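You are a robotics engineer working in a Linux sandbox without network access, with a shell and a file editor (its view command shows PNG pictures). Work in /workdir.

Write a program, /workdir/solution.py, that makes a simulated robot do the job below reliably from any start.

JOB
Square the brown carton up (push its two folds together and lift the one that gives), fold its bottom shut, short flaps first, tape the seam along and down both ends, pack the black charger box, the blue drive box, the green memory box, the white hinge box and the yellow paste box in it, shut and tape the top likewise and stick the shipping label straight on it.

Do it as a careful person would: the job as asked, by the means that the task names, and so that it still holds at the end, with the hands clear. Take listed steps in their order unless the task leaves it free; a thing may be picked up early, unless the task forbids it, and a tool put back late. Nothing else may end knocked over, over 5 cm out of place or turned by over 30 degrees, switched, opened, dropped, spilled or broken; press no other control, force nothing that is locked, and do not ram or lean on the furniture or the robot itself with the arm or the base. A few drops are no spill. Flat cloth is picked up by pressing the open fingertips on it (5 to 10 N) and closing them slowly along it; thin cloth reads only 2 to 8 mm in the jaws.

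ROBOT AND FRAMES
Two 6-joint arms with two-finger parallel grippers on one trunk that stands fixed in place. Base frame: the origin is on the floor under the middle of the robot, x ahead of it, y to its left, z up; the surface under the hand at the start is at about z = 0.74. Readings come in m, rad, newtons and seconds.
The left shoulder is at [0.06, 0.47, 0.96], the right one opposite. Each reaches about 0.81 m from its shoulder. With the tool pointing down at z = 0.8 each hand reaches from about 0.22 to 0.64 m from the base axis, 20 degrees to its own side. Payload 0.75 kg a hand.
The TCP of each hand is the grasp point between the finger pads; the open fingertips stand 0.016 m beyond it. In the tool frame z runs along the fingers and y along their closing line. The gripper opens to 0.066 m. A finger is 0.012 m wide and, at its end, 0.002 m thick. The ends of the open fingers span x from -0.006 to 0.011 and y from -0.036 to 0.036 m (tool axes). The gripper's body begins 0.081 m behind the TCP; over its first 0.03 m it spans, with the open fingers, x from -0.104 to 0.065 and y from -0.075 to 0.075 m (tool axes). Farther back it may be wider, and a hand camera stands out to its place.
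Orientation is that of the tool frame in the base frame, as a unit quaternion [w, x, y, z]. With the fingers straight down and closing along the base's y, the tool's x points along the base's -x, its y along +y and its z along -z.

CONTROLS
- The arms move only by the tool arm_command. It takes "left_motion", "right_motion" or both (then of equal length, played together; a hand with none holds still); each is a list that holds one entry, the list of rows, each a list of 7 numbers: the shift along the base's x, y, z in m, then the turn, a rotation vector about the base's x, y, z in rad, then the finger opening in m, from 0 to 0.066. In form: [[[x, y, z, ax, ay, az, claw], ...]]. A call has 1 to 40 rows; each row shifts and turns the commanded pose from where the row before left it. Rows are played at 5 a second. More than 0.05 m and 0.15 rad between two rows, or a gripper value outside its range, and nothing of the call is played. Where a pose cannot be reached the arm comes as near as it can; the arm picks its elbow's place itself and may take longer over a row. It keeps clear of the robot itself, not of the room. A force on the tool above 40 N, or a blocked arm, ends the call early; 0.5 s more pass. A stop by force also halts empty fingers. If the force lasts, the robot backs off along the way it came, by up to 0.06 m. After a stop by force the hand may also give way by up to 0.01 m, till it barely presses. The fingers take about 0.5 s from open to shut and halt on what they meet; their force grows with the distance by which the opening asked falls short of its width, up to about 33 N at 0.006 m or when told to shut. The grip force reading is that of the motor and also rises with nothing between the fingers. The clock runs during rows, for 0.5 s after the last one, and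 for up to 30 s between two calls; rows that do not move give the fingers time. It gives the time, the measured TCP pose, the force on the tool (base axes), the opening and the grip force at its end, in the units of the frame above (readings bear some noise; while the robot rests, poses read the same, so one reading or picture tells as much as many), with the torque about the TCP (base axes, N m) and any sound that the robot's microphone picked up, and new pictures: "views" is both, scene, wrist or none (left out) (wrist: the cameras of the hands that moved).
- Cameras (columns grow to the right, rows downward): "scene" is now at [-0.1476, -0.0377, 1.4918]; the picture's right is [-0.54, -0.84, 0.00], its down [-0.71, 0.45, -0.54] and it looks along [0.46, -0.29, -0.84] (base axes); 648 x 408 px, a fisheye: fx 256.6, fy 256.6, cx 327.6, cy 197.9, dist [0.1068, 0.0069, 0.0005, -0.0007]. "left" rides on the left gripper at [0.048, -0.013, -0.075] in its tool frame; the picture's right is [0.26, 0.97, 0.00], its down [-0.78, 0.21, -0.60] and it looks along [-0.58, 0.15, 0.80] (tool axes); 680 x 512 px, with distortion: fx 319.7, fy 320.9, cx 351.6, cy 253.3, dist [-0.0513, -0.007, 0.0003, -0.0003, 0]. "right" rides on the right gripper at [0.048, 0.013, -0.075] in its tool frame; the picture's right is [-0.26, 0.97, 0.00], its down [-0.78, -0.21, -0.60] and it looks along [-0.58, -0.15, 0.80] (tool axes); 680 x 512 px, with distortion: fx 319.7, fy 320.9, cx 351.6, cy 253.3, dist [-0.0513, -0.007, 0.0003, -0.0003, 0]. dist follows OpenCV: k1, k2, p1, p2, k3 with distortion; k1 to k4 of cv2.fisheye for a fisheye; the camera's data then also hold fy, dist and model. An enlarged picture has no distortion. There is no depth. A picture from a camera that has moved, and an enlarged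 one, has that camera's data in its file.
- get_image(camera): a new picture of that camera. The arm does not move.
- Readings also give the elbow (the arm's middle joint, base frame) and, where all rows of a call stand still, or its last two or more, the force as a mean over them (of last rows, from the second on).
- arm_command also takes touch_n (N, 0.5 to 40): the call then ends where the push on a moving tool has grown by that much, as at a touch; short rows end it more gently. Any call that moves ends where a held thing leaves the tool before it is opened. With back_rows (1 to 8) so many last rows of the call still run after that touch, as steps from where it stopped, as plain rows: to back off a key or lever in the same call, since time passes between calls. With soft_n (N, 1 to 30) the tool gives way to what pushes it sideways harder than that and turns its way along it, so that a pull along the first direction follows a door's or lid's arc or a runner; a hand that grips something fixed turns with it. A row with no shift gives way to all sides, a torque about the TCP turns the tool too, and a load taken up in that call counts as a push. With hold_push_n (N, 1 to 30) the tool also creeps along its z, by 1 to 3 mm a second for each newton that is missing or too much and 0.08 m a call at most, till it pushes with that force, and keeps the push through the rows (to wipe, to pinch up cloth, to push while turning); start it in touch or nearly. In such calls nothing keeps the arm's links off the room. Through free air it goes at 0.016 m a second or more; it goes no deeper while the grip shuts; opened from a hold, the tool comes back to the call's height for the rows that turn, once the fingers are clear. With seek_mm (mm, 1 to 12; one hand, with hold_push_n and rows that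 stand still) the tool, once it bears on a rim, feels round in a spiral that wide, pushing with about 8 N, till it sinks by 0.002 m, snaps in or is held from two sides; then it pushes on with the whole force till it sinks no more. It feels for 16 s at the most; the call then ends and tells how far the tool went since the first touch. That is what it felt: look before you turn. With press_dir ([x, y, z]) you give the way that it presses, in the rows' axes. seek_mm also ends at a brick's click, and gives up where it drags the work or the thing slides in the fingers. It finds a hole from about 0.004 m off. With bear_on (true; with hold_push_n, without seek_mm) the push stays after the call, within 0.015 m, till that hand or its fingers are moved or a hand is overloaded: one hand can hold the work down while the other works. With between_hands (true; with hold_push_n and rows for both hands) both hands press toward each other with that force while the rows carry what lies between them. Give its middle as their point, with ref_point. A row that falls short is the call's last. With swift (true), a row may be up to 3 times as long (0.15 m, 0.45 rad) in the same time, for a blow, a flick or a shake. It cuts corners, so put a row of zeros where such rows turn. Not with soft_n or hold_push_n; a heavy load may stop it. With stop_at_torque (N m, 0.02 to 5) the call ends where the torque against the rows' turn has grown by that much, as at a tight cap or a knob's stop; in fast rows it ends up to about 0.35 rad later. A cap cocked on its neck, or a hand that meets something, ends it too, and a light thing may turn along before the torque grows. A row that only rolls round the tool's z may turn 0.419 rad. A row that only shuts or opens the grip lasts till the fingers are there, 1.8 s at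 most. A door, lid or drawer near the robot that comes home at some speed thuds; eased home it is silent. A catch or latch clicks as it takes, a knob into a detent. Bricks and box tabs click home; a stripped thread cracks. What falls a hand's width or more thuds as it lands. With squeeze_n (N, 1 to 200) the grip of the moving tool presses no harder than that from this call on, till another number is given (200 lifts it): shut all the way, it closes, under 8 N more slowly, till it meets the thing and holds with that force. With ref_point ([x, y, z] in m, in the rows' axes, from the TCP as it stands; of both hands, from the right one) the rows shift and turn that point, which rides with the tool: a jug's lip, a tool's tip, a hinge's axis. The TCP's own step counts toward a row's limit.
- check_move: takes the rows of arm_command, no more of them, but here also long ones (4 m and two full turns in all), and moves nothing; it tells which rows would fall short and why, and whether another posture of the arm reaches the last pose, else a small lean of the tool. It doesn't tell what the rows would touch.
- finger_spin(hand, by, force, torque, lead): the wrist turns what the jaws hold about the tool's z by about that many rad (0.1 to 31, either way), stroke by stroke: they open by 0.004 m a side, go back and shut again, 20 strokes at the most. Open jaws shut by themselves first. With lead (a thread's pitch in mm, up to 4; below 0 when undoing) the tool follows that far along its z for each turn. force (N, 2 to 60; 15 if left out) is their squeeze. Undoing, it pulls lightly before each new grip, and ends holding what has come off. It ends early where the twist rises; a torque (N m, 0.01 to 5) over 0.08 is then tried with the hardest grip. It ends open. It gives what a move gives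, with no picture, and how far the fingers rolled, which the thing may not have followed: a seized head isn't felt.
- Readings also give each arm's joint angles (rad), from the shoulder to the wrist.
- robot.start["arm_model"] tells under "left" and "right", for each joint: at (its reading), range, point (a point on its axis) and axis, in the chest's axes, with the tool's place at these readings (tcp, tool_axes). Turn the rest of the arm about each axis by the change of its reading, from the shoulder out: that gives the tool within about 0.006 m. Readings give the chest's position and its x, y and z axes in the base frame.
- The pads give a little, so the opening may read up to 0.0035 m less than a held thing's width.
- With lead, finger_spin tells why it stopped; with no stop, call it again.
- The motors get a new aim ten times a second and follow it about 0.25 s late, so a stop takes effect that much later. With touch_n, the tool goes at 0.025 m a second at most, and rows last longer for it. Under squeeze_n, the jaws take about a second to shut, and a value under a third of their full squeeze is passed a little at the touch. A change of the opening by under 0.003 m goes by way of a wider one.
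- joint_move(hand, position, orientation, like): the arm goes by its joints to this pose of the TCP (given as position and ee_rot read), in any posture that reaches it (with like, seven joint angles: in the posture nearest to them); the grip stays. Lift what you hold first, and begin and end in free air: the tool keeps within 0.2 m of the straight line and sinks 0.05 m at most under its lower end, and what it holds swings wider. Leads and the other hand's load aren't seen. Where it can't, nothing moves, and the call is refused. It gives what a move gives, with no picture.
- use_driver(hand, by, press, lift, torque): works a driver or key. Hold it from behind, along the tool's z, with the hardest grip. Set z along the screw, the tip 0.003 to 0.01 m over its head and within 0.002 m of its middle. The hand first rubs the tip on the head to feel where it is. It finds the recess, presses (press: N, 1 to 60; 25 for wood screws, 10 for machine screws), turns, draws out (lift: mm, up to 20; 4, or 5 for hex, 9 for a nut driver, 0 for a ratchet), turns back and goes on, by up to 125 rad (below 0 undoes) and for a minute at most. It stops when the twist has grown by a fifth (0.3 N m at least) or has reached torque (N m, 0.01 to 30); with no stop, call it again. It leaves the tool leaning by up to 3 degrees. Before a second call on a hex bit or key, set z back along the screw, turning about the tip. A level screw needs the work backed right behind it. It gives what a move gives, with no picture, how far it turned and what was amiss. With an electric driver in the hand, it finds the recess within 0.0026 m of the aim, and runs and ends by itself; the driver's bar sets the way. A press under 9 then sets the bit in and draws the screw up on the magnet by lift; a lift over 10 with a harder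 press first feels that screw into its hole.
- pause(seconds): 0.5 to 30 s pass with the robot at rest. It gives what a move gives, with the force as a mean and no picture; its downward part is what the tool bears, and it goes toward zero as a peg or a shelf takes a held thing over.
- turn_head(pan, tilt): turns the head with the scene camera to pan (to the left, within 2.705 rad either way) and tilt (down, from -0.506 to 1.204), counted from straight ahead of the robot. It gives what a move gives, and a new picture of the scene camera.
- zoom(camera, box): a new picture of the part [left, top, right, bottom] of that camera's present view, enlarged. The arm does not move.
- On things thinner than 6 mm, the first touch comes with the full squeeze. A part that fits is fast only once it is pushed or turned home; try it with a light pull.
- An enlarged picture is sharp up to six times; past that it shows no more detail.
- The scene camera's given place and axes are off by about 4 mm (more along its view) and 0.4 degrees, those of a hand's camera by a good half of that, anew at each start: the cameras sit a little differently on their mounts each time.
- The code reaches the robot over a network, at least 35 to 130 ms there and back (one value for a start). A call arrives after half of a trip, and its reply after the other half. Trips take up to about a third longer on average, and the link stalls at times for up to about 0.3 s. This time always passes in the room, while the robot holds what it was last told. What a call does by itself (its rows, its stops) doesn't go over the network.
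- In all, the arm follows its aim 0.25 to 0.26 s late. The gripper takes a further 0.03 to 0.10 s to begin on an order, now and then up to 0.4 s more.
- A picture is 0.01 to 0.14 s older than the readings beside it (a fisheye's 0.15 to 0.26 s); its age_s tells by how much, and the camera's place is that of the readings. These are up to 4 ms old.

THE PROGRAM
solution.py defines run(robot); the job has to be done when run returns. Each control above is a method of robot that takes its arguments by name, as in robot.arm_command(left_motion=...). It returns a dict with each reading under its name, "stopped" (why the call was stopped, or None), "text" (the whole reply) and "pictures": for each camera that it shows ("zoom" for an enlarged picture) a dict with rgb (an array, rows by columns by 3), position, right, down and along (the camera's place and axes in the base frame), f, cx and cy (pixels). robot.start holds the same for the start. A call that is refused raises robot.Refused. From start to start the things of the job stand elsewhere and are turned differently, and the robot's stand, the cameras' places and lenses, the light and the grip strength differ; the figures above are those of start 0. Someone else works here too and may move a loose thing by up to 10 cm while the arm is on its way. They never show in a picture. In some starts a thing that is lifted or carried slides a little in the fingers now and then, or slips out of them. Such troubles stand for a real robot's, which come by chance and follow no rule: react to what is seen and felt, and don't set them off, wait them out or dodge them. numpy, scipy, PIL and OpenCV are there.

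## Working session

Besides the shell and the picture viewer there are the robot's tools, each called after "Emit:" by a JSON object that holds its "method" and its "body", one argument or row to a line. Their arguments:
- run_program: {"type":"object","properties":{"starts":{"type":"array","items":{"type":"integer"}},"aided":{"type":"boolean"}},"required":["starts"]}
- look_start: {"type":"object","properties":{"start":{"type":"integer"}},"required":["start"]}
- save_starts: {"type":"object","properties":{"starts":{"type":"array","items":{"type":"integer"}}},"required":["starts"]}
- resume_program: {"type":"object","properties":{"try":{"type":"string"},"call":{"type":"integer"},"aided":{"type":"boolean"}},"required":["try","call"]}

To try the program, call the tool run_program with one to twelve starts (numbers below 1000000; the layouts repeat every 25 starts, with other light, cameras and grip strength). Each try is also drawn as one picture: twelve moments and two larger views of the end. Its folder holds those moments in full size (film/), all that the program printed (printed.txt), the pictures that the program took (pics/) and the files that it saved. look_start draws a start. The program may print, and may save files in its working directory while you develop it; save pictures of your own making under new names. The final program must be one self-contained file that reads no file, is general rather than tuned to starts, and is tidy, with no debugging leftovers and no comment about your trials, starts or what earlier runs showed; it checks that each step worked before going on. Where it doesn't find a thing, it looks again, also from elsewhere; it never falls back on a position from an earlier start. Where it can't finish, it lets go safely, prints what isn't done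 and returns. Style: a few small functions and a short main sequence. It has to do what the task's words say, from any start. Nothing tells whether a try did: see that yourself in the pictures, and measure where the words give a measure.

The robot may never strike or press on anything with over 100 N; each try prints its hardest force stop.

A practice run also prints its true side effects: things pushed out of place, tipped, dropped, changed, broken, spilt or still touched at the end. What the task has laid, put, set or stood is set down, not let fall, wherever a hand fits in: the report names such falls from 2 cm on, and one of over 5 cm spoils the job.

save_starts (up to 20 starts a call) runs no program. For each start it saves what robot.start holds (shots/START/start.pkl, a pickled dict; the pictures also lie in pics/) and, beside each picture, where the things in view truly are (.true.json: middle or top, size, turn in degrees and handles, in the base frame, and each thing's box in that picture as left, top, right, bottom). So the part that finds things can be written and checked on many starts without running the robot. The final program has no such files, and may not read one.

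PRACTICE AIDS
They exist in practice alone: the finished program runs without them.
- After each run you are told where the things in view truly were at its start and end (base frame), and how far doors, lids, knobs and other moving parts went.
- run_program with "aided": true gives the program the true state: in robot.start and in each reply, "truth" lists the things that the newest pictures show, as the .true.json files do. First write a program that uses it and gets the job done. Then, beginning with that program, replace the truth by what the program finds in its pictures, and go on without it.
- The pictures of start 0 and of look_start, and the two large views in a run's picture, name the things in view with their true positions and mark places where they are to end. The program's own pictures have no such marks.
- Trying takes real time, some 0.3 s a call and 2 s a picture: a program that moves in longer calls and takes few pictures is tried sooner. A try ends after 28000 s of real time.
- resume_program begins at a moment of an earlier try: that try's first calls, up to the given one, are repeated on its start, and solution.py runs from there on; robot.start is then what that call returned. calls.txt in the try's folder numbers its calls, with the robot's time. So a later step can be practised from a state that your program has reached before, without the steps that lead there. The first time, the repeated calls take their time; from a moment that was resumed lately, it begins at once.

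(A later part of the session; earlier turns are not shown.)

Emit:
{"method": "run_program", "body": {
  "starts": [47,33,39,36,37,48,46,45,44,49,30,32],
  "aided": true
}}

```text
start 47: the program ran to its end; ended at 822 s after 344 calls; force stops 0; side effects: none; picture: runs/071_start47/film.png
truly, at the start (base frame, m): brown carton middle [0.47, -0.032, 0.742], turned -98.0 degrees; black charger box middle [0.332, 0.162, 0.758], turned -84.0 degrees; brown carton inside top [0.426, -0.026, 0.833], turned -98.0 degrees; blue drive box middle [0.448, 0.227, 0.751], turned 79.0 degrees; green memory box middle [0.675, -0.128, 0.749], turned -160.0 degrees; white hinge box middle [0.717, 0.21, 0.754], turned -158.0 degrees; yellow paste box middle [0.645, -0.31, 0.751], turned -57.0 degrees; shipping label middle [0.564, 0.204, 0.815], turned -92.0 degrees; brown carton back bottom flap middle [0.348, -0.196, 0.752], turned to 0.0 degrees (shut 90.0, open 0.0); brown carton back wall middle [0.443, -0.21, 0.752], turned to 178.0 degrees (shut 90.0, open 0.0); brown carton front bottom flap middle [0.374, -0.018, 0.742], turned to 0.0 degrees (shut 90.0, open 0.0); brown carton left bottom flap middle [0.383, 0.011, 0.749], turned to 0.0 degrees (shut 90.0, open 0.0); brown carton left wall middle [0.474, -0.003, 0.749], turned to 2.0 degrees (shut 90.0, open 0.0); lithium cell middle [0.396, 0.393, 0.755], turned 90.0 degrees; lithium cell middle [0.434, 0.393, 0.755], turned -90.0 degrees; label feeder middle [0.587, 0.203, 0.777], turned -92.0 degrees
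truly, at the end (base frame, m): brown carton middle [0.435, -0.305, 0.792], turned -92.0 degrees; black charger box middle [0.349, -0.306, 0.762], turned 180.0 degrees; brown carton inside top [0.343, -0.302, 0.748], turned -92.0 degrees; blue drive box middle [0.326, -0.392, 0.758], turned 172.0 degrees; green memory box middle [0.365, -0.218, 0.757], turned 164.0 degrees; white hinge box middle [0.717, 0.21, 0.754], turned -158.0 degrees; yellow paste box middle [0.645, -0.31, 0.751], turned -57.0 degrees; shipping label middle [0.564, 0.204, 0.815], turned -92.0 degrees; brown carton right top flap middle [0.34, -0.427, 0.885], turned to -0.1 degrees (shut 90.0, open 0.0); brown carton front top flap middle [0.434, -0.305, 0.889], turned to 0.9 degrees (shut 90.0, open 0.0); brown carton back top flap middle [0.252, -0.305, 0.889], turned to 0.4 degrees (shut 90.0, open 0.0); brown carton right wall middle [0.34, -0.427, 0.792], turned to 88.0 degrees (shut 90.0, open 0.0); lithium cell middle [0.396, 0.477, 0.755], turned -90.0 degrees; lithium cell middle [0.434, 0.477, 0.755], turned -90.0 degrees; lithium cell middle [0.396, 0.393, 0.755], turned 90.0 degrees; lithium cell middle [0.472, 0.477, 0.755], turned 90.0 degrees
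truly, parts that move: brown carton back bottom flap turns from 90 (shut) to 0 (open) degrees: 0 at the start, 0 to 90.3 on the way, 90.1 at the end; brown carton back wall turns from 90 (shut) to 0 (open) degrees: 178 at the start, 45 to 178 on the way, 92 at the end; brown carton front bottom flap turns from 90 (shut) to 0 (open) degrees: 0 at the start, 0 to 90.3 on the way, 90.1 at the end; brown carton left bottom flap turns from 90 (shut) to 0 (open) degrees: 0 at the start, 0 to 150.3 on the way, 89.8 at the end; brown carton left wall turns from 90 (shut) to 0 (open) degrees: 2 at the start, 2 to 91 on the way, 88 at the end; brown carton right bottom flap turns from 90 (shut) to 0 (open) degrees: -0 at the start, -0 to 151.5 on the way, 89.8 at the end; brown carton right wall turns from 90 (shut) to 0 (open) degrees: 2 at the start, 2 to 135 on the way, 88 at the end; brown carton back top flap turns from 90 (shut) to 0 (open) degrees: 0 at the start, 0 to 0.8 on the way, 0.4 at the end
ERR step 12 call 344 the white hinge box cannot be got hold of ['job', 'persist', '<lambda>', 'pack_box']

start 33: the program ran to its end; ended at 2062 s after 789 calls; force stops 0; side effects: sp label is still touched; picture: runs/071_start33/film.png
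truly, at the start (base frame, m): brown carton middle [0.346, -0.259, 0.742], turned -79.0 degrees; black charger box middle [0.232, 0.025, 0.758], turned -116.0 degrees; brown carton inside top [0.302, -0.267, 0.833], turned -79.0 degrees; blue drive box middle [0.333, 0.052, 0.751], turned 82.0 degrees; green memory box middle [0.582, -0.011, 0.749], turned 49.0 degrees; white hinge box middle [0.555, -0.21, 0.754], turned 70.0 degrees; yellow paste box middle [0.582, -0.419, 0.751], turned -159.0 degrees; shipping label middle [0.432, -0.015, 0.815], turned -84.0 degrees; label feeder middle [0.454, -0.013, 0.777], turned -84.0 degrees; brown carton back wall middle [0.379, -0.435, 0.752], turned to 178.0 degrees (shut 90.0, open 0.0); brown carton back bottom flap middle [0.284, -0.453, 0.752], turned to 0.0 degrees (shut 90.0, open 0.0); lithium cell middle [0.334, 0.193, 0.755], turned -90.0 degrees; lithium cell middle [0.372, 0.193, 0.755], turned -90.0 degrees; brown carton front bottom flap middle [0.251, -0.277, 0.742], turned to 0.0 degrees (shut 90.0, open 0.0); lithium cell middle [0.296, 0.193, 0.755], turned 90.0 degrees; lithium cell middle [0.41, 0.193, 0.755], turned -90.0 degrees
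truly, at the end (base frame, m): brown carton middle [0.471, -0.22, 0.792], turned -71.0 degrees; shipping label middle [0.396, 0.04, 1.198], turned -83.0 degrees; brown carton right top flap middle [0.409, -0.324, 0.839], turned to 90.0 degrees (shut 90.0, open 0.0); brown carton back top flap middle [0.341, -0.268, 0.843], turned to 90.0 degrees (shut 90.0, open 0.0); brown carton right wall middle [0.424, -0.367, 0.792], turned to 89.3 degrees (shut 90.0, open 0.0); red tape gun middle [0.444, -0.618, 0.769], turned -3.0 degrees; brown carton front top flap middle [0.427, -0.235, 0.843], turned to 90.3 degrees (shut 90.0, open 0.0); brown carton back wall middle [0.298, -0.283, 0.792], turned to 90.7 degrees (shut 90.0, open 0.0); brown carton left top flap middle [0.359, -0.179, 0.839], turned to 90.0 degrees (shut 90.0, open 0.0)
truly, parts that move: brown carton back wall turns from 90 (shut) to 0 (open) degrees: 178 at the start, 45 to 178 on the way, 90.7 at the end; brown carton back bottom flap turns from 90 (shut) to 0 (open) degrees: 0 at the start, 0 to 90.3 on the way, 90 at the end; brown carton front bottom flap turns from 90 (shut) to 0 (open) degrees: 0 at the start, 0 to 90.3 on the way, 90 at the end; brown carton left wall turns from 90 (shut) to 0 (open) degrees: 2 at the start, 2 to 135 on the way, 89.3 at the end; brown carton left bottom flap turns from 90 (shut) to 0 (open) degrees: 0 at the start, 0 to 148.7 on the way, 89.8 at the end; brown carton back top flap turns from 90 (shut) to 0 (open) degrees: 0 at the start, -0.1 to 90.3 on the way, 90 at the end; brown carton left top flap turns from 90 (shut) to 0 (open) degrees: 0 at the start, -0.1 to 142.5 on the way, 90 at the end; brown carton front top flap turns from 90 (shut) to 0 (open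) degrees: 0 at the start, -1.7 to 90.3 on the way, 90.3 at the end
ERR step 18 call 789 the left arm cannot get at its work ['stick_label', 'hover_label', 'approach', 'enter']

start 39: the program ran to its end; ended at 1307 s after 537 calls; force stops 0; side effects: none; picture: runs/071_start39/film.png
truly, at the start (base frame, m): brown carton middle [0.34, -0.037, 0.742], turned -83.0 degrees; black charger box middle [0.239, 0.226, 0.758], turned -118.0 degrees; brown carton inside top [0.295, -0.043, 0.833], turned -83.0 degrees; blue drive box middle [0.342, 0.178, 0.751], turned 110.0 degrees; green memory box middle [0.642, 0.194, 0.749], turned -142.0 degrees; white hinge box middle [0.581, 0.049, 0.754], turned -47.0 degrees; yellow paste box middle [0.583, -0.236, 0.751], turned 111.0 degrees; shipping label middle [0.447, 0.189, 0.815], turned -99.0 degrees; brown carton back wall middle [0.363, -0.215, 0.752], turned to 178.0 degrees (shut 90.0, open 0.0); brown carton back top flap middle [0.458, -0.203, 0.752], turned to 0.0 degrees (shut 90.0, open 0.0); brown carton back bottom flap middle [0.267, -0.228, 0.752], turned to 0.0 degrees (shut 90.0, open 0.0); label feeder middle [0.469, 0.186, 0.777], turned -99.0 degrees; brown carton front top flap middle [0.435, -0.024, 0.742], turned to 0.0 degrees (shut 90.0, open 0.0); brown carton left wall middle [0.336, -0.007, 0.749], turned to 2.0 degrees (shut 90.0, open 0.0); brown carton left top flap middle [0.427, 0.005, 0.749], turned to 0.0 degrees (shut 90.0, open 0.0); lithium cell middle [0.41, 0.393, 0.755], turned -90.0 degrees
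truly, at the end (base frame, m): brown carton middle [0.496, -0.125, 0.792], turned -47.0 degrees; shipping label middle [0.401, -0.206, 0.845], turned -137.0 degrees; lithium cell middle [0.334, 0.477, 0.755], turned -90.0 degrees; lithium cell middle [0.372, 0.477, 0.755], turned 90.0 degrees; lithium cell middle [0.296, 0.477, 0.755], turned -90.0 degrees; lithium cell middle [0.41, 0.477, 0.755], turned 90.0 degrees; lithium cell middle [0.334, 0.393, 0.755], turned -90.0 degrees; lithium cell middle [0.448, 0.477, 0.755], turned -90.0 degrees; lithium cell middle [0.372, 0.393, 0.755], turned -90.0 degrees; lithium cell middle [0.296, 0.393, 0.755], turned 90.0 degrees; cell cradle middle [0.37, 0.435, 0.744], turned -90.0 degrees; lithium cell middle [0.41, 0.393, 0.755], turned -90.0 degrees; red tape gun middle [0.45, -0.406, 0.769], turned 22.0 degrees; brown carton back top flap middle [0.395, -0.22, 0.843], turned to 90.1 degrees (shut 90.0, open 0.0); brown carton right top flap middle [0.48, -0.245, 0.839], turned to 89.9 degrees (shut 90.0, open 0.0); brown carton back wall middle [0.361, -0.251, 0.792], turned to 90.7 degrees (shut 90.0, open 0.0)
truly, parts that move: brown carton back wall turns from 90 (shut) to 0 (open) degrees: 178 at the start, 45 to 178 on the way, 90.7 at the end; brown carton back top flap turns from 90 (shut) to 0 (open) degrees: 0 at the start, 0 to 90.3 on the way, 90.1 at the end; brown carton back bottom flap turns from 90 (shut) to 0 (open) degrees: 0 at the start, 0 to 90.3 on the way, 90 at the end; brown carton front top flap turns from 90 (shut) to 0 (open) degrees: 0 at the start, -0.9 to 90.3 on the way, 90.2 at the end; brown carton left wall turns from 90 (shut) to 0 (open) degrees: 2 at the start, 2 to 135 on the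 way, 89.3 at the end; brown carton left top flap turns from 90 (shut) to 0 (open) degrees: 0 at the start, 0 to 142.5 on the way, 89.9 at the end; brown carton left bottom flap turns from 90 (shut) to 0 (open) degrees: 0 at the start, 0 to 149.8 on the way, 89.7 at the end; brown carton front bottom flap turns from 90 (shut) to 0 (open) degrees: 0 at the start, 0 to 90.3 on the way, 90 at the end
END

start 36: the program ran to its end; ended at 1277 s after 501 calls; force stops 0; side effects: none; picture: runs/071_start36/film.png
truly, at the start (base frame, m): brown carton middle [0.405, -0.079, 0.742], turned -93.0 degrees; black charger box middle [0.361, 0.214, 0.758], turned 95.0 degrees; brown carton inside top [0.361, -0.076, 0.833], turned -93.0 degrees; blue drive box middle [0.367, 0.11, 0.751], turned 171.0 degrees; green memory box middle [0.606, 0.038, 0.749], turned -41.0 degrees; white hinge box middle [0.629, -0.074, 0.754], turned -50.0 degrees; yellow paste box middle [0.617, -0.236, 0.751], turned 131.0 degrees; shipping label middle [0.516, 0.199, 0.815], turned -96.0 degrees; brown carton back wall middle [0.395, -0.258, 0.752], turned to 178.0 degrees (shut 90.0, open 0.0); brown carton left wall middle [0.407, -0.049, 0.749], turned to 2.0 degrees (shut 90.0, open 0.0); brown carton back bottom flap middle [0.299, -0.253, 0.752], turned to 0.0 degrees (shut 90.0, open 0.0); brown carton front bottom flap middle [0.309, -0.073, 0.742], turned to 0.0 degrees (shut 90.0, open 0.0); brown carton left bottom flap middle [0.315, -0.044, 0.749], turned to 0.0 degrees (shut 90.0, open 0.0); brown carton back top flap middle [0.491, -0.264, 0.752], turned to 0.0 degrees (shut 90.0, open 0.0); brown carton front top flap middle [0.501, -0.084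, 0.742], turned to 0.0 degrees (shut 90.0, open 0.0); brown carton left top flap middle [0.499, -0.054, 0.749], turned to 0.0 degrees (shut 90.0, open 0.0)
truly, at the end (base frame, m): brown carton middle [0.392, -0.335, 0.792], turned -90.0 degrees; black charger box middle [0.325, 0.228, 0.758], turned 100.0 degrees; brown carton inside top [0.3, -0.335, 0.748], turned -90.0 degrees; blue drive box middle [0.283, -0.424, 0.758], turned 173.0 degrees; green memory box middle [0.602, 0.023, 0.761], turned -46.0 degrees; white hinge box middle [0.629, -0.074, 0.754], turned -50.0 degrees; yellow paste box middle [0.617, -0.236, 0.751], turned 131.0 degrees; shipping label middle [0.516, 0.199, 0.815], turned -96.0 degrees; brown carton right top flap middle [0.301, -0.46, 0.885], turned to -0.0 degrees (shut 90.0, open 0.0); brown carton front top flap middle [0.392, -0.335, 0.889], turned to 0.9 degrees (shut 90.0, open 0.0); brown carton back top flap middle [0.209, -0.341, 0.889], turned to 0.6 degrees (shut 90.0, open 0.0); brown carton right wall middle [0.301, -0.46, 0.792], turned to 88.0 degrees (shut 90.0, open 0.0); red tape gun middle [0.424, -0.47, 0.769], turned 22.0 degrees; lithium cell middle [0.345, 0.427, 0.755], turned -90.0 degrees; brown carton left top flap middle [0.3, -0.216, 0.885], turned to 0.2 degrees (shut 90.0, open 0.0); lithium cell middle [0.383, 0.427, 0.755], turned -90.0 degrees
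truly, parts that move: brown carton back wall turns from 90 (shut) to 0 (open) degrees: 178 at the start, 45 to 178 on the way, 92 at the end; brown carton left wall turns from 90 (shut) to 0 (open) degrees: 2 at the start, 2 to 135 on the way, 88 at the end; brown carton back bottom flap turns from 90 (shut) to 0 (open) degrees: 0 at the start, 0 to 90.3 on the way, 90.1 at the end; brown carton front bottom flap turns from 90 (shut) to 0 (open) degrees: 0 at the start, 0 to 90.3 on the way, 90.1 at the end; brown carton left bottom flap turns from 90 (shut) to 0 (open) degrees: 0 at the start, 0 to 148.4 on the way, 89.8 at the end; brown carton back top flap turns from 90 (shut) to 0 (open) degrees: 0 at the start, -1.7 to 0.7 on the way, 0.6 at the end; brown carton front top flap turns from 90 (shut) to 0 (open) degrees: 0 at the start, -0.9 to 1.6 on the way, 0.9 at the end; brown carton left top flap turns from 90 (shut) to 0 (open) degrees: 0 at the start, 0 to 0.3 on the way, 0.2 at the end
ERR step 9 call 501 the green memory box is not to be seen ['persist', '<lambda>', 'pack_box', 'locate']

start 37: the program ran to its end; ended at 1312 s after 546 calls; force stops 0; side effects: none; picture: runs/071_start37/film.png
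truly, at the start (base frame, m): black charger box middle [0.332, 0.166, 0.758], turned -125.0 degrees; brown carton inside top [0.371, -0.047, 0.833], turned -91.0 degrees; blue drive box middle [0.374, 0.293, 0.751], turned 168.0 degrees; green memory box middle [0.626, -0.061, 0.749], turned -2.0 degrees; white hinge box middle [0.578, 0.128, 0.754], turned 140.0 degrees; yellow paste box middle [0.629, -0.214, 0.751], turned 76.0 degrees; shipping label middle [0.587, 0.262, 0.815], turned -87.0 degrees; brown carton back bottom flap middle [0.315, -0.226, 0.752], turned to 0.0 degrees (shut 90.0, open 0.0); brown carton front bottom flap middle [0.319, -0.046, 0.742], turned to 0.0 degrees (shut 90.0, open 0.0); brown carton left bottom flap middle [0.324, -0.016, 0.749], turned to 0.0 degrees (shut 90.0, open 0.0); brown carton back wall middle [0.411, -0.228, 0.752], turned to 178.0 degrees (shut 90.0, open 0.0); brown carton left wall middle [0.416, -0.018, 0.749], turned to 2.0 degrees (shut 90.0, open 0.0); grey pack shell middle [0.368, 0.69, 0.746], turned -90.0 degrees; brown carton back top flap middle [0.507, -0.231, 0.752], turned to 0.0 degrees (shut 90.0, open 0.0); brown carton front top flap middle [0.512, -0.051, 0.742], turned to 0.0 degrees (shut 90.0, open 0.0); brown carton left top flap middle [0.508, -0.021, 0.749], turned to 0.0 degrees (shut 90.0, open 0.0)
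truly, at the end (base frame, m): brown carton middle [0.49, -0.137, 0.792], turned -59.0 degrees; shipping label middle [0.38, -0.196, 0.846], turned -148.0 degrees; lithium cell middle [0.396, 0.477, 0.755], turned -90.0 degrees; lithium cell middle [0.434, 0.477, 0.755], turned -90.0 degrees; lithium cell middle [0.396, 0.393, 0.755], turned 90.0 degrees; lithium cell middle [0.472, 0.477, 0.755], turned 90.0 degrees; brown carton right top flap middle [0.45, -0.25, 0.839], turned to 90.0 degrees (shut 90.0, open 0.0); lithium cell middle [0.434, 0.393, 0.755], turned -90.0 degrees; red tape gun middle [0.484, -0.428, 0.769], turned -8.0 degrees; brown carton back top flap middle [0.372, -0.209, 0.843], turned to 90.0 degrees (shut 90.0, open 0.0); lithium cell middle [0.472, 0.393, 0.755], turned -90.0 degrees; lithium cell middle [0.51, 0.477, 0.755], turned 90.0 degrees; cell cradle middle [0.47, 0.435, 0.744], turned -90.0 degrees; brown carton right wall middle [0.474, -0.289, 0.792], turned to 89.3 degrees (shut 90.0, open 0.0); lithium cell middle [0.51, 0.393, 0.755], turned -90.0 degrees; lithium cell middle [0.548, 0.477, 0.755], turned -90.0 degrees
truly, parts that move: brown carton back bottom flap turns from 90 (shut) to 0 (open) degrees: 0 at the start, -0.6 to 90.3 on the way, 90 at the end; brown carton front bottom flap turns from 90 (shut) to 0 (open) degrees: 0 at the start, -0.2 to 90.3 on the way, 90 at the end; brown carton left bottom flap turns from 90 (shut) to 0 (open) degrees: 0 at the start, 0 to 151.2 on the way, 89.7 at the end; brown carton back wall turns from 90 (shut) to 0 (open) degrees: 178 at the start, 45 to 178 on the way, 90.7 at the end; brown carton left wall turns from 90 (shut) to 0 (open) degrees: 2 at the start, 2 to 135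 on the way, 89.3 at the end; brown carton back top flap turns from 90 (shut) to 0 (open) degrees: 0 at the start, -0.3 to 90.3 on the way, 90 at the end; brown carton front top flap turns from 90 (shut) to 0 (open) degrees: 0 at the start, -1.3 to 90.3 on the way, 90.2 at the end; brown carton left top flap turns from 90 (shut) to 0 (open) degrees: 0 at the start, 0 to 142.5 on the way, 90 at the end
END

start 48: the program ran to its end; ended at 763 s after 300 calls; force stops 4, the hardest at 44 N; side effects: bp leaflet was pushed out of place; picture: runs/071_start48/film.png
truly, at the start (base frame, m): brown carton middle [0.364, -0.16, 0.742], turned -95.0 degrees; black charger box middle [0.238, 0.144, 0.758], turned -127.0 degrees; brown carton inside top [0.32, -0.156, 0.833], turned -95.0 degrees; blue drive box middle [0.342, 0.096, 0.751], turned 79.0 degrees; green memory box middle [0.603, 0.118, 0.749], turned 49.0 degrees; white hinge box middle [0.567, -0.11, 0.754], turned 73.0 degrees; yellow paste box middle [0.584, -0.251, 0.751], turned -76.0 degrees; shipping label middle [0.438, 0.084, 0.815], turned -86.0 degrees; brown carton back wall middle [0.348, -0.339, 0.752], turned to 178.0 degrees (shut 90.0, open 0.0); brown carton back top flap middle [0.444, -0.348, 0.752], turned to 0.0 degrees (shut 90.0, open 0.0); brown carton back bottom flap middle [0.252, -0.331, 0.752], turned to 0.0 degrees (shut 90.0, open 0.0); label feeder middle [0.461, 0.086, 0.777], turned -86.0 degrees; brown carton left wall middle [0.367, -0.13, 0.749], turned to 2.0 degrees (shut 90.0, open 0.0); brown carton front top flap middle [0.46, -0.168, 0.742], turned to 0.0 degrees (shut 90.0, open 0.0); brown carton front bottom flap middle [0.268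, -0.152, 0.742], turned to 0.0 degrees (shut 90.0, open 0.0); brown carton left top flap middle [0.459, -0.138, 0.749], turned to 0.0 degrees (shut 90.0, open 0.0)
truly, at the end (base frame, m): brown carton middle [0.392, -0.339, 0.792], turned -92.0 degrees; black charger box middle [0.238, 0.144, 0.758], turned -127.0 degrees; brown carton inside top [0.3, -0.336, 0.748], turned -92.0 degrees; blue drive box middle [0.315, -0.425, 0.758], turned 9.0 degrees; green memory box middle [0.699, 0.171, 0.749], turned 11.0 degrees; white hinge box middle [0.567, -0.11, 0.754], turned 73.0 degrees; yellow paste box middle [0.584, -0.251, 0.751], turned -76.0 degrees; shipping label middle [0.438, 0.084, 0.815], turned -86.0 degrees; leaflet middle [0.726, 0.411, 0.873], turned -82.0 degrees; brown carton right top flap middle [0.297, -0.461, 0.885], turned to -0.0 degrees (shut 90.0, open 0.0); label feeder middle [0.461, 0.086, 0.777], turned -86.0 degrees; brown carton front top flap middle [0.391, -0.339, 0.889], turned to 0.6 degrees (shut 90.0, open 0.0); lithium cell middle [0.41, 0.293, 0.755], turned -90.0 degrees; brown carton back top flap middle [0.209, -0.34, 0.889], turned to 0.7 degrees (shut 90.0, open 0.0); lithium cell middle [0.445, 0.377, 0.755], turned -90.0 degrees; brown carton right wall middle [0.297, -0.461, 0.792], turned to 88.0 degrees (shut 90.0, open 0.0)
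truly, parts that move: brown carton back wall turns from 90 (shut) to 0 (open) degrees: 178 at the start, 45 to 178 on the way, 92 at the end; brown carton back top flap turns from 90 (shut) to 0 (open) degrees: 0 at the start, 0 to 0.7 on the way, 0.7 at the end; brown carton back bottom flap turns from 90 (shut) to 0 (open) degrees: 0 at the start, 0 to 90.4 on the way, 90.1 at the end; brown carton left wall turns from 90 (shut) to 0 (open) degrees: 2 at the start, 2 to 90.7 on the way, 88 at the end; brown carton front top flap turns from 90 (shut) to 0 (open) degrees: 0 at the start, -1.7 to 0.9 on the way, 0.6 at the end; brown carton front bottom flap turns from 90 (shut) to 0 (open) degrees: 0 at the start, 0 to 90.4 on the way, 90.1 at the end; brown carton left top flap turns from 90 (shut) to 0 (open) degrees: 0 at the start, 0 to 0 on the way, -0 at the end; brown carton left bottom flap turns from 90 (shut) to 0 (open) degrees: 0 at the start, 0 to 150.8 on the way, 89.9 at the end
ERR step 9 call 300 a move was cut short (stopped in row 21 (left hand): the force on the tool passed its limit at 40 N  ['enter', 'travel', 'move', 'check']

start 46: the program ran to its end; ended at 961 s after 401 calls; force stops 0; side effects: none; picture: runs/071_start46/film.png
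truly, at the start (base frame, m): brown carton middle [0.386, -0.104, 0.742], turned -95.0 degrees; black charger box middle [0.328, 0.114, 0.758], turned -166.0 degrees; brown carton inside top [0.341, -0.1, 0.833], turned -95.0 degrees; blue drive box middle [0.444, 0.215, 0.751], turned -66.0 degrees; green memory box middle [0.616, -0.044, 0.749], turned -105.0 degrees; white hinge box middle [0.585, -0.193, 0.754], turned -18.0 degrees; yellow paste box middle [0.617, -0.319, 0.751], turned 35.0 degrees; shipping label middle [0.568, 0.152, 0.815], turned -81.0 degrees; brown carton back wall middle [0.369, -0.283, 0.752], turned to 178.0 degrees (shut 90.0, open 0.0); brown carton left wall middle [0.389, -0.074, 0.749], turned to 2.0 degrees (shut 90.0, open 0.0); brown carton front bottom flap middle [0.29, -0.095, 0.742], turned to 0.0 degrees (shut 90.0, open 0.0); brown carton left bottom flap middle [0.297, -0.066, 0.749], turned to 0.0 degrees (shut 90.0, open 0.0); brown carton back bottom flap middle [0.273, -0.274, 0.752], turned to 0.0 degrees (shut 90.0, open 0.0); brown carton front top flap middle [0.482, -0.113, 0.742], turned to 0.0 degrees (shut 90.0, open 0.0); brown carton left top flap middle [0.481, -0.083, 0.749], turned to 0.0 degrees (shut 90.0, open 0.0); brown carton back top flap middle [0.465, -0.292, 0.752], turned to 0.0 degrees (shut 90.0, open 0.0)
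truly, at the end (base frame, m): brown carton middle [0.391, -0.34, 0.792], turned -90.0 degrees; black charger box middle [0.328, 0.114, 0.758], turned -166.0 degrees; brown carton inside top [0.299, -0.34, 0.748], turned -90.0 degrees; blue drive box middle [0.318, -0.426, 0.758], turned -171.0 degrees; green memory box middle [0.69, -0.044, 0.749], turned -93.0 degrees; white hinge box middle [0.585, -0.193, 0.754], turned -18.0 degrees; yellow paste box middle [0.617, -0.319, 0.751], turned 35.0 degrees; shipping label middle [0.568, 0.152, 0.815], turned -81.0 degrees; brown carton right top flap middle [0.298, -0.462, 0.885], turned to -0.0 degrees (shut 90.0, open 0.0); brown carton front top flap middle [0.39, -0.34, 0.889], turned to 1.0 degrees (shut 90.0, open 0.0); brown carton back top flap middle [0.208, -0.34, 0.889], turned to 0.9 degrees (shut 90.0, open 0.0); brown carton right wall middle [0.298, -0.462, 0.792], turned to 89.6 degrees (shut 90.0, open 0.0); brown carton left top flap middle [0.299, -0.218, 0.885], turned to -0.0 degrees (shut 90.0, open 0.0); lithium cell middle [0.345, 0.427, 0.755], turned -90.0 degrees; lithium cell middle [0.383, 0.427, 0.755], turned -90.0 degrees; lithium cell middle [0.421, 0.427, 0.755], turned 90.0 degrees
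truly, parts that move: brown carton back wall turns from 90 (shut) to 0 (open) degrees: 178 at the start, 45 to 178 on the way, 90.4 at the end; brown carton left wall turns from 90 (shut) to 0 (open) degrees: 2 at the start, 2 to 90 on the way, 89.6 at the end; brown carton front bottom flap turns from 90 (shut) to 0 (open) degrees: 0 at the start, -0.3 to 90.4 on the way, 90 at the end; brown carton left bottom flap turns from 90 (shut) to 0 (open) degrees: 0 at the start, 0 to 149 on the way, 89.8 at the end; brown carton back bottom flap turns from 90 (shut) to 0 (open) degrees: 0 at the start, -0.7 to 90.4 on the way, 90.1 at the end; brown carton front top flap turns from 90 (shut) to 0 (open) degrees: 0 at the start, -3 to 1.7 on the way, 1 at the end; brown carton left top flap turns from 90 (shut) to 0 (open) degrees: 0 at the start, 0 to 0 on the way, -0 at the end; brown carton back top flap turns from 90 (shut) to 0 (open) degrees: 0 at the start, -2.3 to 0.9 on the way, 0.9 at the end
ERR step 9 call 401 the green memory box cannot be got hold of ['job', 'persist', '<lambda>', 'pack_box']

start 45: the program ran to its end; ended at 1184 s after 515 calls; force stops 0; side effects: none; picture: runs/071_start45/film.png
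truly, at the start (base frame, m): brown carton middle [0.409, -0.093, 0.742], turned -102.0 degrees; black charger box middle [0.307, 0.173, 0.758], turned -86.0 degrees; brown carton inside top [0.365, -0.084, 0.833], turned -102.0 degrees; blue drive box middle [0.397, 0.118, 0.751], turned 86.0 degrees; green memory box middle [0.629, 0.062, 0.749], turned -84.0 degrees; white hinge box middle [0.634, -0.083, 0.754], turned 74.0 degrees; yellow paste box middle [0.644, -0.229, 0.751], turned -116.0 degrees; shipping label middle [0.519, 0.216, 0.815], turned -105.0 degrees; brown carton front bottom flap middle [0.314, -0.073, 0.742], turned to 0.0 degrees (shut 90.0, open 0.0); brown carton left bottom flap middle [0.324, -0.045, 0.749], turned to 0.0 degrees (shut 90.0, open 0.0); brown carton left wall middle [0.415, -0.063, 0.749], turned to 2.0 degrees (shut 90.0, open 0.0); brown carton back bottom flap middle [0.278, -0.25, 0.752], turned to 0.0 degrees (shut 90.0, open 0.0); brown carton back wall middle [0.373, -0.269, 0.752], turned to 178.0 degrees (shut 90.0, open 0.0); brown carton left top flap middle [0.505, -0.082, 0.749], turned to 0.0 degrees (shut 90.0, open 0.0); brown carton front top flap middle [0.503, -0.112, 0.742], turned to 0.0 degrees (shut 90.0, open 0.0); label feeder middle [0.541, 0.21, 0.777], turned -105.0 degrees
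truly, at the end (base frame, m): brown carton middle [0.489, -0.167, 0.792], turned -59.0 degrees; shipping label middle [0.376, -0.228, 0.845], turned -149.0 degrees; brown carton right top flap middle [0.449, -0.28, 0.839], turned to 90.0 degrees (shut 90.0, open 0.0); lithium cell middle [0.346, 0.427, 0.755], turned -90.0 degrees; lithium cell middle [0.384, 0.427, 0.755], turned -90.0 degrees; lithium cell middle [0.422, 0.427, 0.755], turned 90.0 degrees; brown carton back top flap middle [0.372, -0.239, 0.843], turned to 90.1 degrees (shut 90.0, open 0.0); lithium cell middle [0.46, 0.427, 0.755], turned 90.0 degrees; brown carton right wall middle [0.473, -0.319, 0.792], turned to 89.3 degrees (shut 90.0, open 0.0); red tape gun middle [0.502, -0.478, 0.769], turned 19.0 degrees; lithium cell middle [0.346, 0.343, 0.755], turned 90.0 degrees; lithium cell middle [0.384, 0.343, 0.755], turned -90.0 degrees; grey pack shell middle [0.318, 0.64, 0.746], turned -90.0 degrees; cell cradle middle [0.42, 0.385, 0.744], turned -90.0 degrees; lithium cell middle [0.498, 0.427, 0.755], turned -90.0 degrees; brown carton back wall middle [0.332, -0.263, 0.792], turned to 90.7 degrees (shut 90.0, open 0.0)
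truly, parts that move: brown carton front bottom flap turns from 90 (shut) to 0 (open) degrees: 0 at the start, -1.5 to 90.4 on the way, 90 at the end; brown carton left bottom flap turns from 90 (shut) to 0 (open) degrees: 0 at the start, 0 to 148.7 on the way, 89.7 at the end; brown carton left wall turns from 90 (shut) to 0 (open) degrees: 2 at the start, 2 to 90.1 on the way, 89.3 at the end; brown carton back bottom flap turns from 90 (shut) to 0 (open) degrees: 0 at the start, -1.5 to 90.4 on the way, 90 at the end; brown carton back wall turns from 90 (shut) to 0 (open) degrees: 178 at the start, 45 to 178 on the way, 90.7 at the end; brown carton left top flap turns from 90 (shut) to 0 (open) degrees: 0 at the start, 0 to 142.5 on the way, 90 at the end; brown carton front top flap turns from 90 (shut) to 0 (open) degrees: 0 at the start, -2.6 to 90.3 on the way, 90.2 at the end; brown carton back top flap turns from 90 (shut) to 0 (open) degrees: 0 at the start, 0 to 90.3 on the way, 90.1 at the end
END

start 44: the program ran to its end; ended at 950 s after 434 calls; force stops 0; side effects: none; picture: runs/071_start44/film.png
truly, at the start (base frame, m): brown carton middle [0.46, -0.025, 0.742], turned -90.0 degrees; black charger box middle [0.313, 0.214, 0.758], turned -87.0 degrees; brown carton inside top [0.415, -0.025, 0.833], turned -90.0 degrees; blue drive box middle [0.425, 0.274, 0.751], turned 50.0 degrees; green memory box middle [0.642, 0.118, 0.749], turned -72.0 degrees; white hinge box middle [0.668, -0.095, 0.754], turned 164.0 degrees; yellow paste box middle [0.648, -0.287, 0.751], turned -82.0 degrees; shipping label middle [0.558, 0.25, 0.815], turned -90.0 degrees; label feeder middle [0.581, 0.25, 0.777], turned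 -90.0 degrees; lithium cell middle [0.396, 0.393, 0.755], turned 90.0 degrees; brown carton back bottom flap middle [0.364, -0.205, 0.752], turned to 0.0 degrees (shut 90.0, open 0.0); lithium cell middle [0.434, 0.393, 0.755], turned -90.0 degrees; lithium cell middle [0.472, 0.393, 0.755], turned -90.0 degrees; lithium cell middle [0.51, 0.393, 0.755], turned -90.0 degrees; brown carton back wall middle [0.46, -0.205, 0.752], turned to 178.0 degrees (shut 90.0, open 0.0); brown carton front bottom flap middle [0.364, -0.025, 0.742], turned to 0.0 degrees (shut 90.0, open 0.0)
truly, at the end (base frame, m): brown carton middle [0.432, -0.307, 0.792], turned -92.0 degrees; black charger box middle [0.347, -0.307, 0.762], turned 179.0 degrees; blue drive box middle [0.357, -0.397, 0.758], turned 5.0 degrees; white hinge box middle [0.352, -0.307, 0.794], turned 179.0 degrees; yellow paste box middle [0.635, -0.287, 0.756], turned -84.0 degrees; shipping label middle [0.558, 0.25, 0.815], turned -90.0 degrees; red tape gun middle [0.462, -0.466, 0.769], turned 19.0 degrees; brown carton front top flap middle [0.432, -0.307, 0.889], turned to 0.7 degrees (shut 90.0, open 0.0); leaflet middle [0.849, -0.175, 0.873], turned -90.0 degrees; brown carton front bottom flap middle [0.387, -0.306, 0.742], turned to 90.1 degrees (shut 90.0, open 0.0); brown carton left bottom flap middle [0.344, -0.232, 0.745], turned to 89.8 degrees (shut 90.0, open 0.0); brown carton left wall middle [0.344, -0.186, 0.792], turned to 87.9 degrees (shut 90.0, open 0.0); brown carton right bottom flap middle [0.336, -0.384, 0.745], turned to 89.8 degrees (shut 90.0, open 0.0); brown carton right wall middle [0.336, -0.429, 0.792], turned to 87.9 degrees (shut 90.0, open 0.0); brown carton left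 top flap middle [0.344, -0.186, 0.885], turned to 0.1 degrees (shut 90.0, open 0.0); brown carton right top flap middle [0.337, -0.429, 0.885], turned to -0.0 degrees (shut 90.0, open 0.0)
truly, parts that move: brown carton back bottom flap turns from 90 (shut) to 0 (open) degrees: 0 at the start, 0 to 90.3 on the way, 90.1 at the end; brown carton back wall turns from 90 (shut) to 0 (open) degrees: 178 at the start, 45 to 178 on the way, 92.1 at the end; brown carton front bottom flap turns from 90 (shut) to 0 (open) degrees: 0 at the start, 0 to 90.3 on the way, 90.1 at the end; brown carton left bottom flap turns from 90 (shut) to 0 (open) degrees: 0 at the start, 0 to 149.1 on the way, 89.8 at the end; brown carton right bottom flap turns from 90 (shut) to 0 (open) degrees: -0 at the start, -0.1 to 150.9 on the way, 89.8 at the end; brown carton left wall turns from 90 (shut) to 0 (open) degrees: 2 at the start, 2 to 135 on the way, 87.9 at the end; brown carton back top flap turns from 90 (shut) to 0 (open) degrees: 0 at the start, 0 to 1.6 on the way, 0.6 at the end; brown carton front top flap turns from 90 (shut) to 0 (open) degrees: 0 at the start, -1.1 to 0.8 on the way, 0.7 at the end
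ERR step 13 call 434 the yellow paste box is not between the fingers ['<lambda>', 'pack_box', 'take_step', 'carry_box']

start 49: the program ran to its end; ended at 1360 s after 563 calls; force stops 0; side effects: none; picture: runs/071_start49/film.png
truly, at the start (base frame, m): brown carton middle [0.393, -0.156, 0.742], turned -118.0 degrees; black charger box middle [0.219, 0.078, 0.758], turned -90.0 degrees; brown carton inside top [0.353, -0.135, 0.833], turned -118.0 degrees; blue drive box middle [0.332, 0.068, 0.751], turned 93.0 degrees; green memory box middle [0.586, -0.044, 0.749], turned 9.0 degrees; white hinge box middle [0.573, -0.243, 0.754], turned 159.0 degrees; yellow paste box middle [0.59, -0.431, 0.751], turned 84.0 degrees; shipping label middle [0.425, 0.066, 0.815], turned -95.0 degrees; label feeder middle [0.448, 0.064, 0.777], turned -95.0 degrees; brown carton left bottom flap middle [0.325, -0.087, 0.749], turned to 0.0 degrees (shut 90.0, open 0.0); brown carton front bottom flap middle [0.307, -0.111, 0.742], turned to 0.0 degrees (shut 90.0, open 0.0); brown carton left wall middle [0.407, -0.129, 0.749], turned to 2.0 degrees (shut 90.0, open 0.0); lithium cell middle [0.333, 0.193, 0.755], turned -90.0 degrees; lithium cell middle [0.371, 0.193, 0.755], turned -90.0 degrees; lithium cell middle [0.295, 0.193, 0.755], turned 90.0 degrees; lithium cell middle [0.409, 0.193, 0.755], turned -90.0 degrees
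truly, at the end (base frame, m): brown carton middle [0.49, -0.171, 0.792], turned -59.0 degrees; shipping label middle [0.378, -0.23, 0.846], turned -148.0 degrees; brown carton right top flap middle [0.451, -0.285, 0.84], turned to 90.0 degrees (shut 90.0, open 0.0); red tape gun middle [0.394, -0.622, 0.769], turned 7.0 degrees; brown carton back top flap middle [0.373, -0.243, 0.844], turned to 90.1 degrees (shut 90.0, open 0.0); grey pack shell middle [0.268, 0.49, 0.746], turned -90.0 degrees; brown carton right wall middle [0.475, -0.324, 0.793], turned to 89.3 degrees (shut 90.0, open 0.0); brown carton back wall middle [0.334, -0.267, 0.794], turned to 90.7 degrees (shut 90.0, open 0.0); brown carton front top flap middle [0.451, -0.194, 0.843], turned to 90.2 degrees (shut 90.0, open 0.0); lithium cell middle [0.333, 0.277, 0.755], turned -90.0 degrees; lithium cell middle [0.371, 0.277, 0.755], turned 90.0 degrees; lithium cell middle [0.295, 0.277, 0.755], turned -90.0 degrees; lithium cell middle [0.409, 0.277, 0.755], turned 90.0 degrees; lithium cell middle [0.447, 0.277, 0.755], turned -90.0 degrees; brown carton left top flap middle [0.374, -0.153, 0.84], turned to 90.0 degrees (shut 90.0, open 0.0)
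truly, parts that move: brown carton left bottom flap turns from 90 (shut) to 0 (open) degrees: 0 at the start, 0 to 148.1 on the way, 89.7 at the end; brown carton front bottom flap turns from 90 (shut) to 0 (open) degrees: 0 at the start, 0 to 90.3 on the way, 89.6 at the end; brown carton left wall turns from 90 (shut) to 0 (open) degrees: 2 at the start, 2 to 135 on the way, 89.3 at the end; brown carton back wall turns from 90 (shut) to 0 (open) degrees: 178 at the start, 45 to 178 on the way, 90.7 at the end; brown carton back bottom flap turns from 90 (shut) to 0 (open) degrees: 0 at the start, 0 to 90.3 on the way, 89.6 at the end; brown carton left top flap turns from 90 (shut) to 0 (open) degrees: 0 at the start, 0 to 142.5 on the way, 90 at the end; brown carton front top flap turns from 90 (shut) to 0 (open) degrees: 0 at the start, -1 to 90.3 on the way, 90.2 at the end; brown carton back top flap turns from 90 (shut) to 0 (open) degrees: 0 at the start, -0.2 to 90.3 on the way, 90.1 at the end
END

start 30: the program ran to its end; ended at 1299 s after 549 calls; force stops 0; side effects: none; picture: runs/071_start30/film.png
truly, at the start (base frame, m): brown carton middle [0.34, -0.13, 0.742], turned -66.0 degrees; black charger box middle [0.44, 0.222, 0.758], turned 34.0 degrees; brown carton inside top [0.299, -0.149, 0.833], turned -66.0 degrees; blue drive box middle [0.448, 0.085, 0.751], turned -2.0 degrees; green memory box middle [0.571, 0.034, 0.749], turned 18.0 degrees; white hinge box middle [0.628, -0.17, 0.754], turned 55.0 degrees; yellow paste box middle [0.644, -0.292, 0.751], turned 83.0 degrees; shipping label middle [0.576, 0.187, 0.815], turned -63.0 degrees; brown carton left top flap middle [0.411, -0.065, 0.749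], turned to 0.0 degrees (shut 90.0, open 0.0); brown carton back wall middle [0.414, -0.294, 0.752], turned to 178.0 degrees (shut 90.0, open 0.0); brown carton left wall middle [0.327, -0.103, 0.749], turned to 2.0 degrees (shut 90.0, open 0.0); brown carton back bottom flap middle [0.326, -0.334, 0.752], turned to 0.0 degrees (shut 90.0, open 0.0); brown carton front top flap middle [0.427, -0.091, 0.742], turned to 0.0 degrees (shut 90.0, open 0.0); brown carton front bottom flap middle [0.252, -0.17, 0.742], turned to 0.0 degrees (shut 90.0, open 0.0); brown carton left bottom flap middle [0.243, -0.141, 0.749], turned to 0.0 degrees (shut 90.0, open 0.0); brown carton back top flap middle [0.501, -0.255, 0.752], turned to 0.0 degrees (shut 90.0, open 0.0)
truly, at the end (base frame, m): brown carton middle [0.493, -0.168, 0.792], turned -60.0 degrees; shipping label middle [0.383, -0.227, 0.845], turned -149.0 degrees; lithium cell middle [0.345, 0.427, 0.755], turned -90.0 degrees; lithium cell middle [0.383, 0.427, 0.755], turned -90.0 degrees; brown carton right top flap middle [0.453, -0.281, 0.839], turned to 90.0 degrees (shut 90.0, open 0.0); red tape gun middle [0.454, -0.472, 0.769], turned 17.0 degrees; lithium cell middle [0.421, 0.427, 0.755], turned 90.0 degrees; brown carton back top flap middle [0.375, -0.239, 0.843], turned to 90.1 degrees (shut 90.0, open 0.0); lithium cell middle [0.459, 0.427, 0.755], turned 90.0 degrees; lithium cell middle [0.345, 0.343, 0.755], turned 90.0 degrees; brown carton right wall middle [0.476, -0.32, 0.792], turned to 89.3 degrees (shut 90.0, open 0.0); lithium cell middle [0.383, 0.343, 0.755], turned -90.0 degrees; cell cradle middle [0.42, 0.385, 0.744], turned -90.0 degrees; grey pack shell middle [0.318, 0.64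, 0.746], turned -90.0 degrees; lithium cell middle [0.497, 0.427, 0.755], turned -90.0 degrees; lithium cell middle [0.421, 0.343, 0.755], turned -90.0 degrees
truly, parts that move: brown carton left top flap turns from 90 (shut) to 0 (open) degrees: 0 at the start, 0 to 142.5 on the way, 90 at the end; brown carton back wall turns from 90 (shut) to 0 (open) degrees: 178 at the start, 45 to 178 on the way, 90.7 at the end; brown carton left wall turns from 90 (shut) to 0 (open) degrees: 2 at the start, 2 to 90.2 on the way, 89.3 at the end; brown carton back bottom flap turns from 90 (shut) to 0 (open) degrees: 0 at the start, -1.5 to 90.3 on the way, 90 at the end; brown carton front top flap turns from 90 (shut) to 0 (open) degrees: 0 at the start, -1.2 to 90.3 on the way, 90.2 at the end; brown carton front bottom flap turns from 90 (shut) to 0 (open) degrees: 0 at the start, -1.5 to 90.3 on the way, 90 at the end; brown carton left bottom flap turns from 90 (shut) to 0 (open) degrees: 0 at the start, 0 to 148.8 on the way, 89.7 at the end; brown carton back top flap turns from 90 (shut) to 0 (open) degrees: 0 at the start, -0.2 to 90.3 on the way, 90.1 at the end
END

start 32: the program ran to its end; ended at 1248 s after 536 calls; force stops 0; side effects: none; picture: runs/071_start32/film.png
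truly, at the start (base frame, m): brown carton middle [0.449, -0.021, 0.742], turned -99.0 degrees; black charger box middle [0.354, 0.182, 0.758], turned 69.0 degrees; brown carton inside top [0.405, -0.015, 0.833], turned -99.0 degrees; blue drive box middle [0.47, 0.235, 0.751], turned -80.0 degrees; green memory box middle [0.662, 0.121, 0.749], turned 34.0 degrees; white hinge box middle [0.667, -0.113, 0.754], turned -136.0 degrees; yellow paste box middle [0.657, -0.286, 0.751], turned 121.0 degrees; shipping label middle [0.558, 0.25, 0.815], turned -90.0 degrees; brown carton back bottom flap middle [0.327, -0.185, 0.752], turned to 0.0 degrees (shut 90.0, open 0.0); brown carton front bottom flap middle [0.354, -0.007, 0.742], turned to 0.0 degrees (shut 90.0, open 0.0); brown carton left bottom flap middle [0.362, 0.022, 0.749], turned to 0.0 degrees (shut 90.0, open 0.0); brown carton back wall middle [0.423, -0.199, 0.752], turned to 178.0 degrees (shut 90.0, open 0.0); brown carton left wall middle [0.454, 0.008, 0.749], turned to 2.0 degrees (shut 90.0, open 0.0); lithium cell middle [0.396, 0.393, 0.755], turned 90.0 degrees; brown carton back top flap middle [0.518, -0.214, 0.752], turned to 0.0 degrees (shut 90.0, open 0.0); label feeder middle [0.581, 0.25, 0.777], turned -90.0 degrees
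truly, at the end (base frame, m): brown carton middle [0.489, -0.165, 0.792], turned -59.0 degrees; shipping label middle [0.381, -0.224, 0.845], turned -148.0 degrees; lithium cell middle [0.396, 0.477, 0.755], turned -90.0 degrees; brown carton right top flap middle [0.45, -0.279, 0.839], turned to 90.0 degrees (shut 90.0, open 0.0); lithium cell middle [0.434, 0.477, 0.755], turned -90.0 degrees; brown carton back top flap middle [0.372, -0.238, 0.843], turned to 90.0 degrees (shut 90.0, open 0.0); lithium cell middle [0.396, 0.393, 0.755], turned 90.0 degrees; lithium cell middle [0.472, 0.477, 0.755], turned 90.0 degrees; lithium cell middle [0.434, 0.393, 0.755], turned -90.0 degrees; brown carton right wall middle [0.473, -0.318, 0.792], turned to 89.3 degrees (shut 90.0, open 0.0); red tape gun middle [0.508, -0.472, 0.769], turned 21.0 degrees; lithium cell middle [0.472, 0.393, 0.755], turned -90.0 degrees; lithium cell middle [0.51, 0.477, 0.755], turned 90.0 degrees; cell cradle middle [0.47, 0.435, 0.744], turned -90.0 degrees; brown carton back wall middle [0.332, -0.262, 0.792], turned to 90.7 degrees (shut 90.0, open 0.0); lithium cell middle [0.51, 0.393, 0.755], turned -90.0 degrees
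truly, parts that move: brown carton back bottom flap turns from 90 (shut) to 0 (open) degrees: 0 at the start, 0 to 90.4 on the way, 90 at the end; brown carton front bottom flap turns from 90 (shut) to 0 (open) degrees: 0 at the start, 0 to 90.3 on the way, 90 at the end; brown carton left bottom flap turns from 90 (shut) to 0 (open) degrees: 0 at the start, 0 to 147.5 on the way, 89.7 at the end; brown carton back wall turns from 90 (shut) to 0 (open) degrees: 178 at the start, 45 to 178 on the way, 90.7 at the end; brown carton left wall turns from 90 (shut) to 0 (open) degrees: 2 at the start, 2 to 91.3 on the way, 89.3 at the end; brown carton back top flap turns from 90 (shut) to 0 (open) degrees: 0 at the start, 0 to 90.3 on the way, 90 at the end; brown carton right wall turns from 90 (shut) to 0 (open) degrees: 2 at the start, 2 to 135 on the way, 89.3 at the end; brown carton right bottom flap turns from 90 (shut) to 0 (open) degrees: -0 at the start, -0 to 155.1 on the way, 89.7 at the end
END
```

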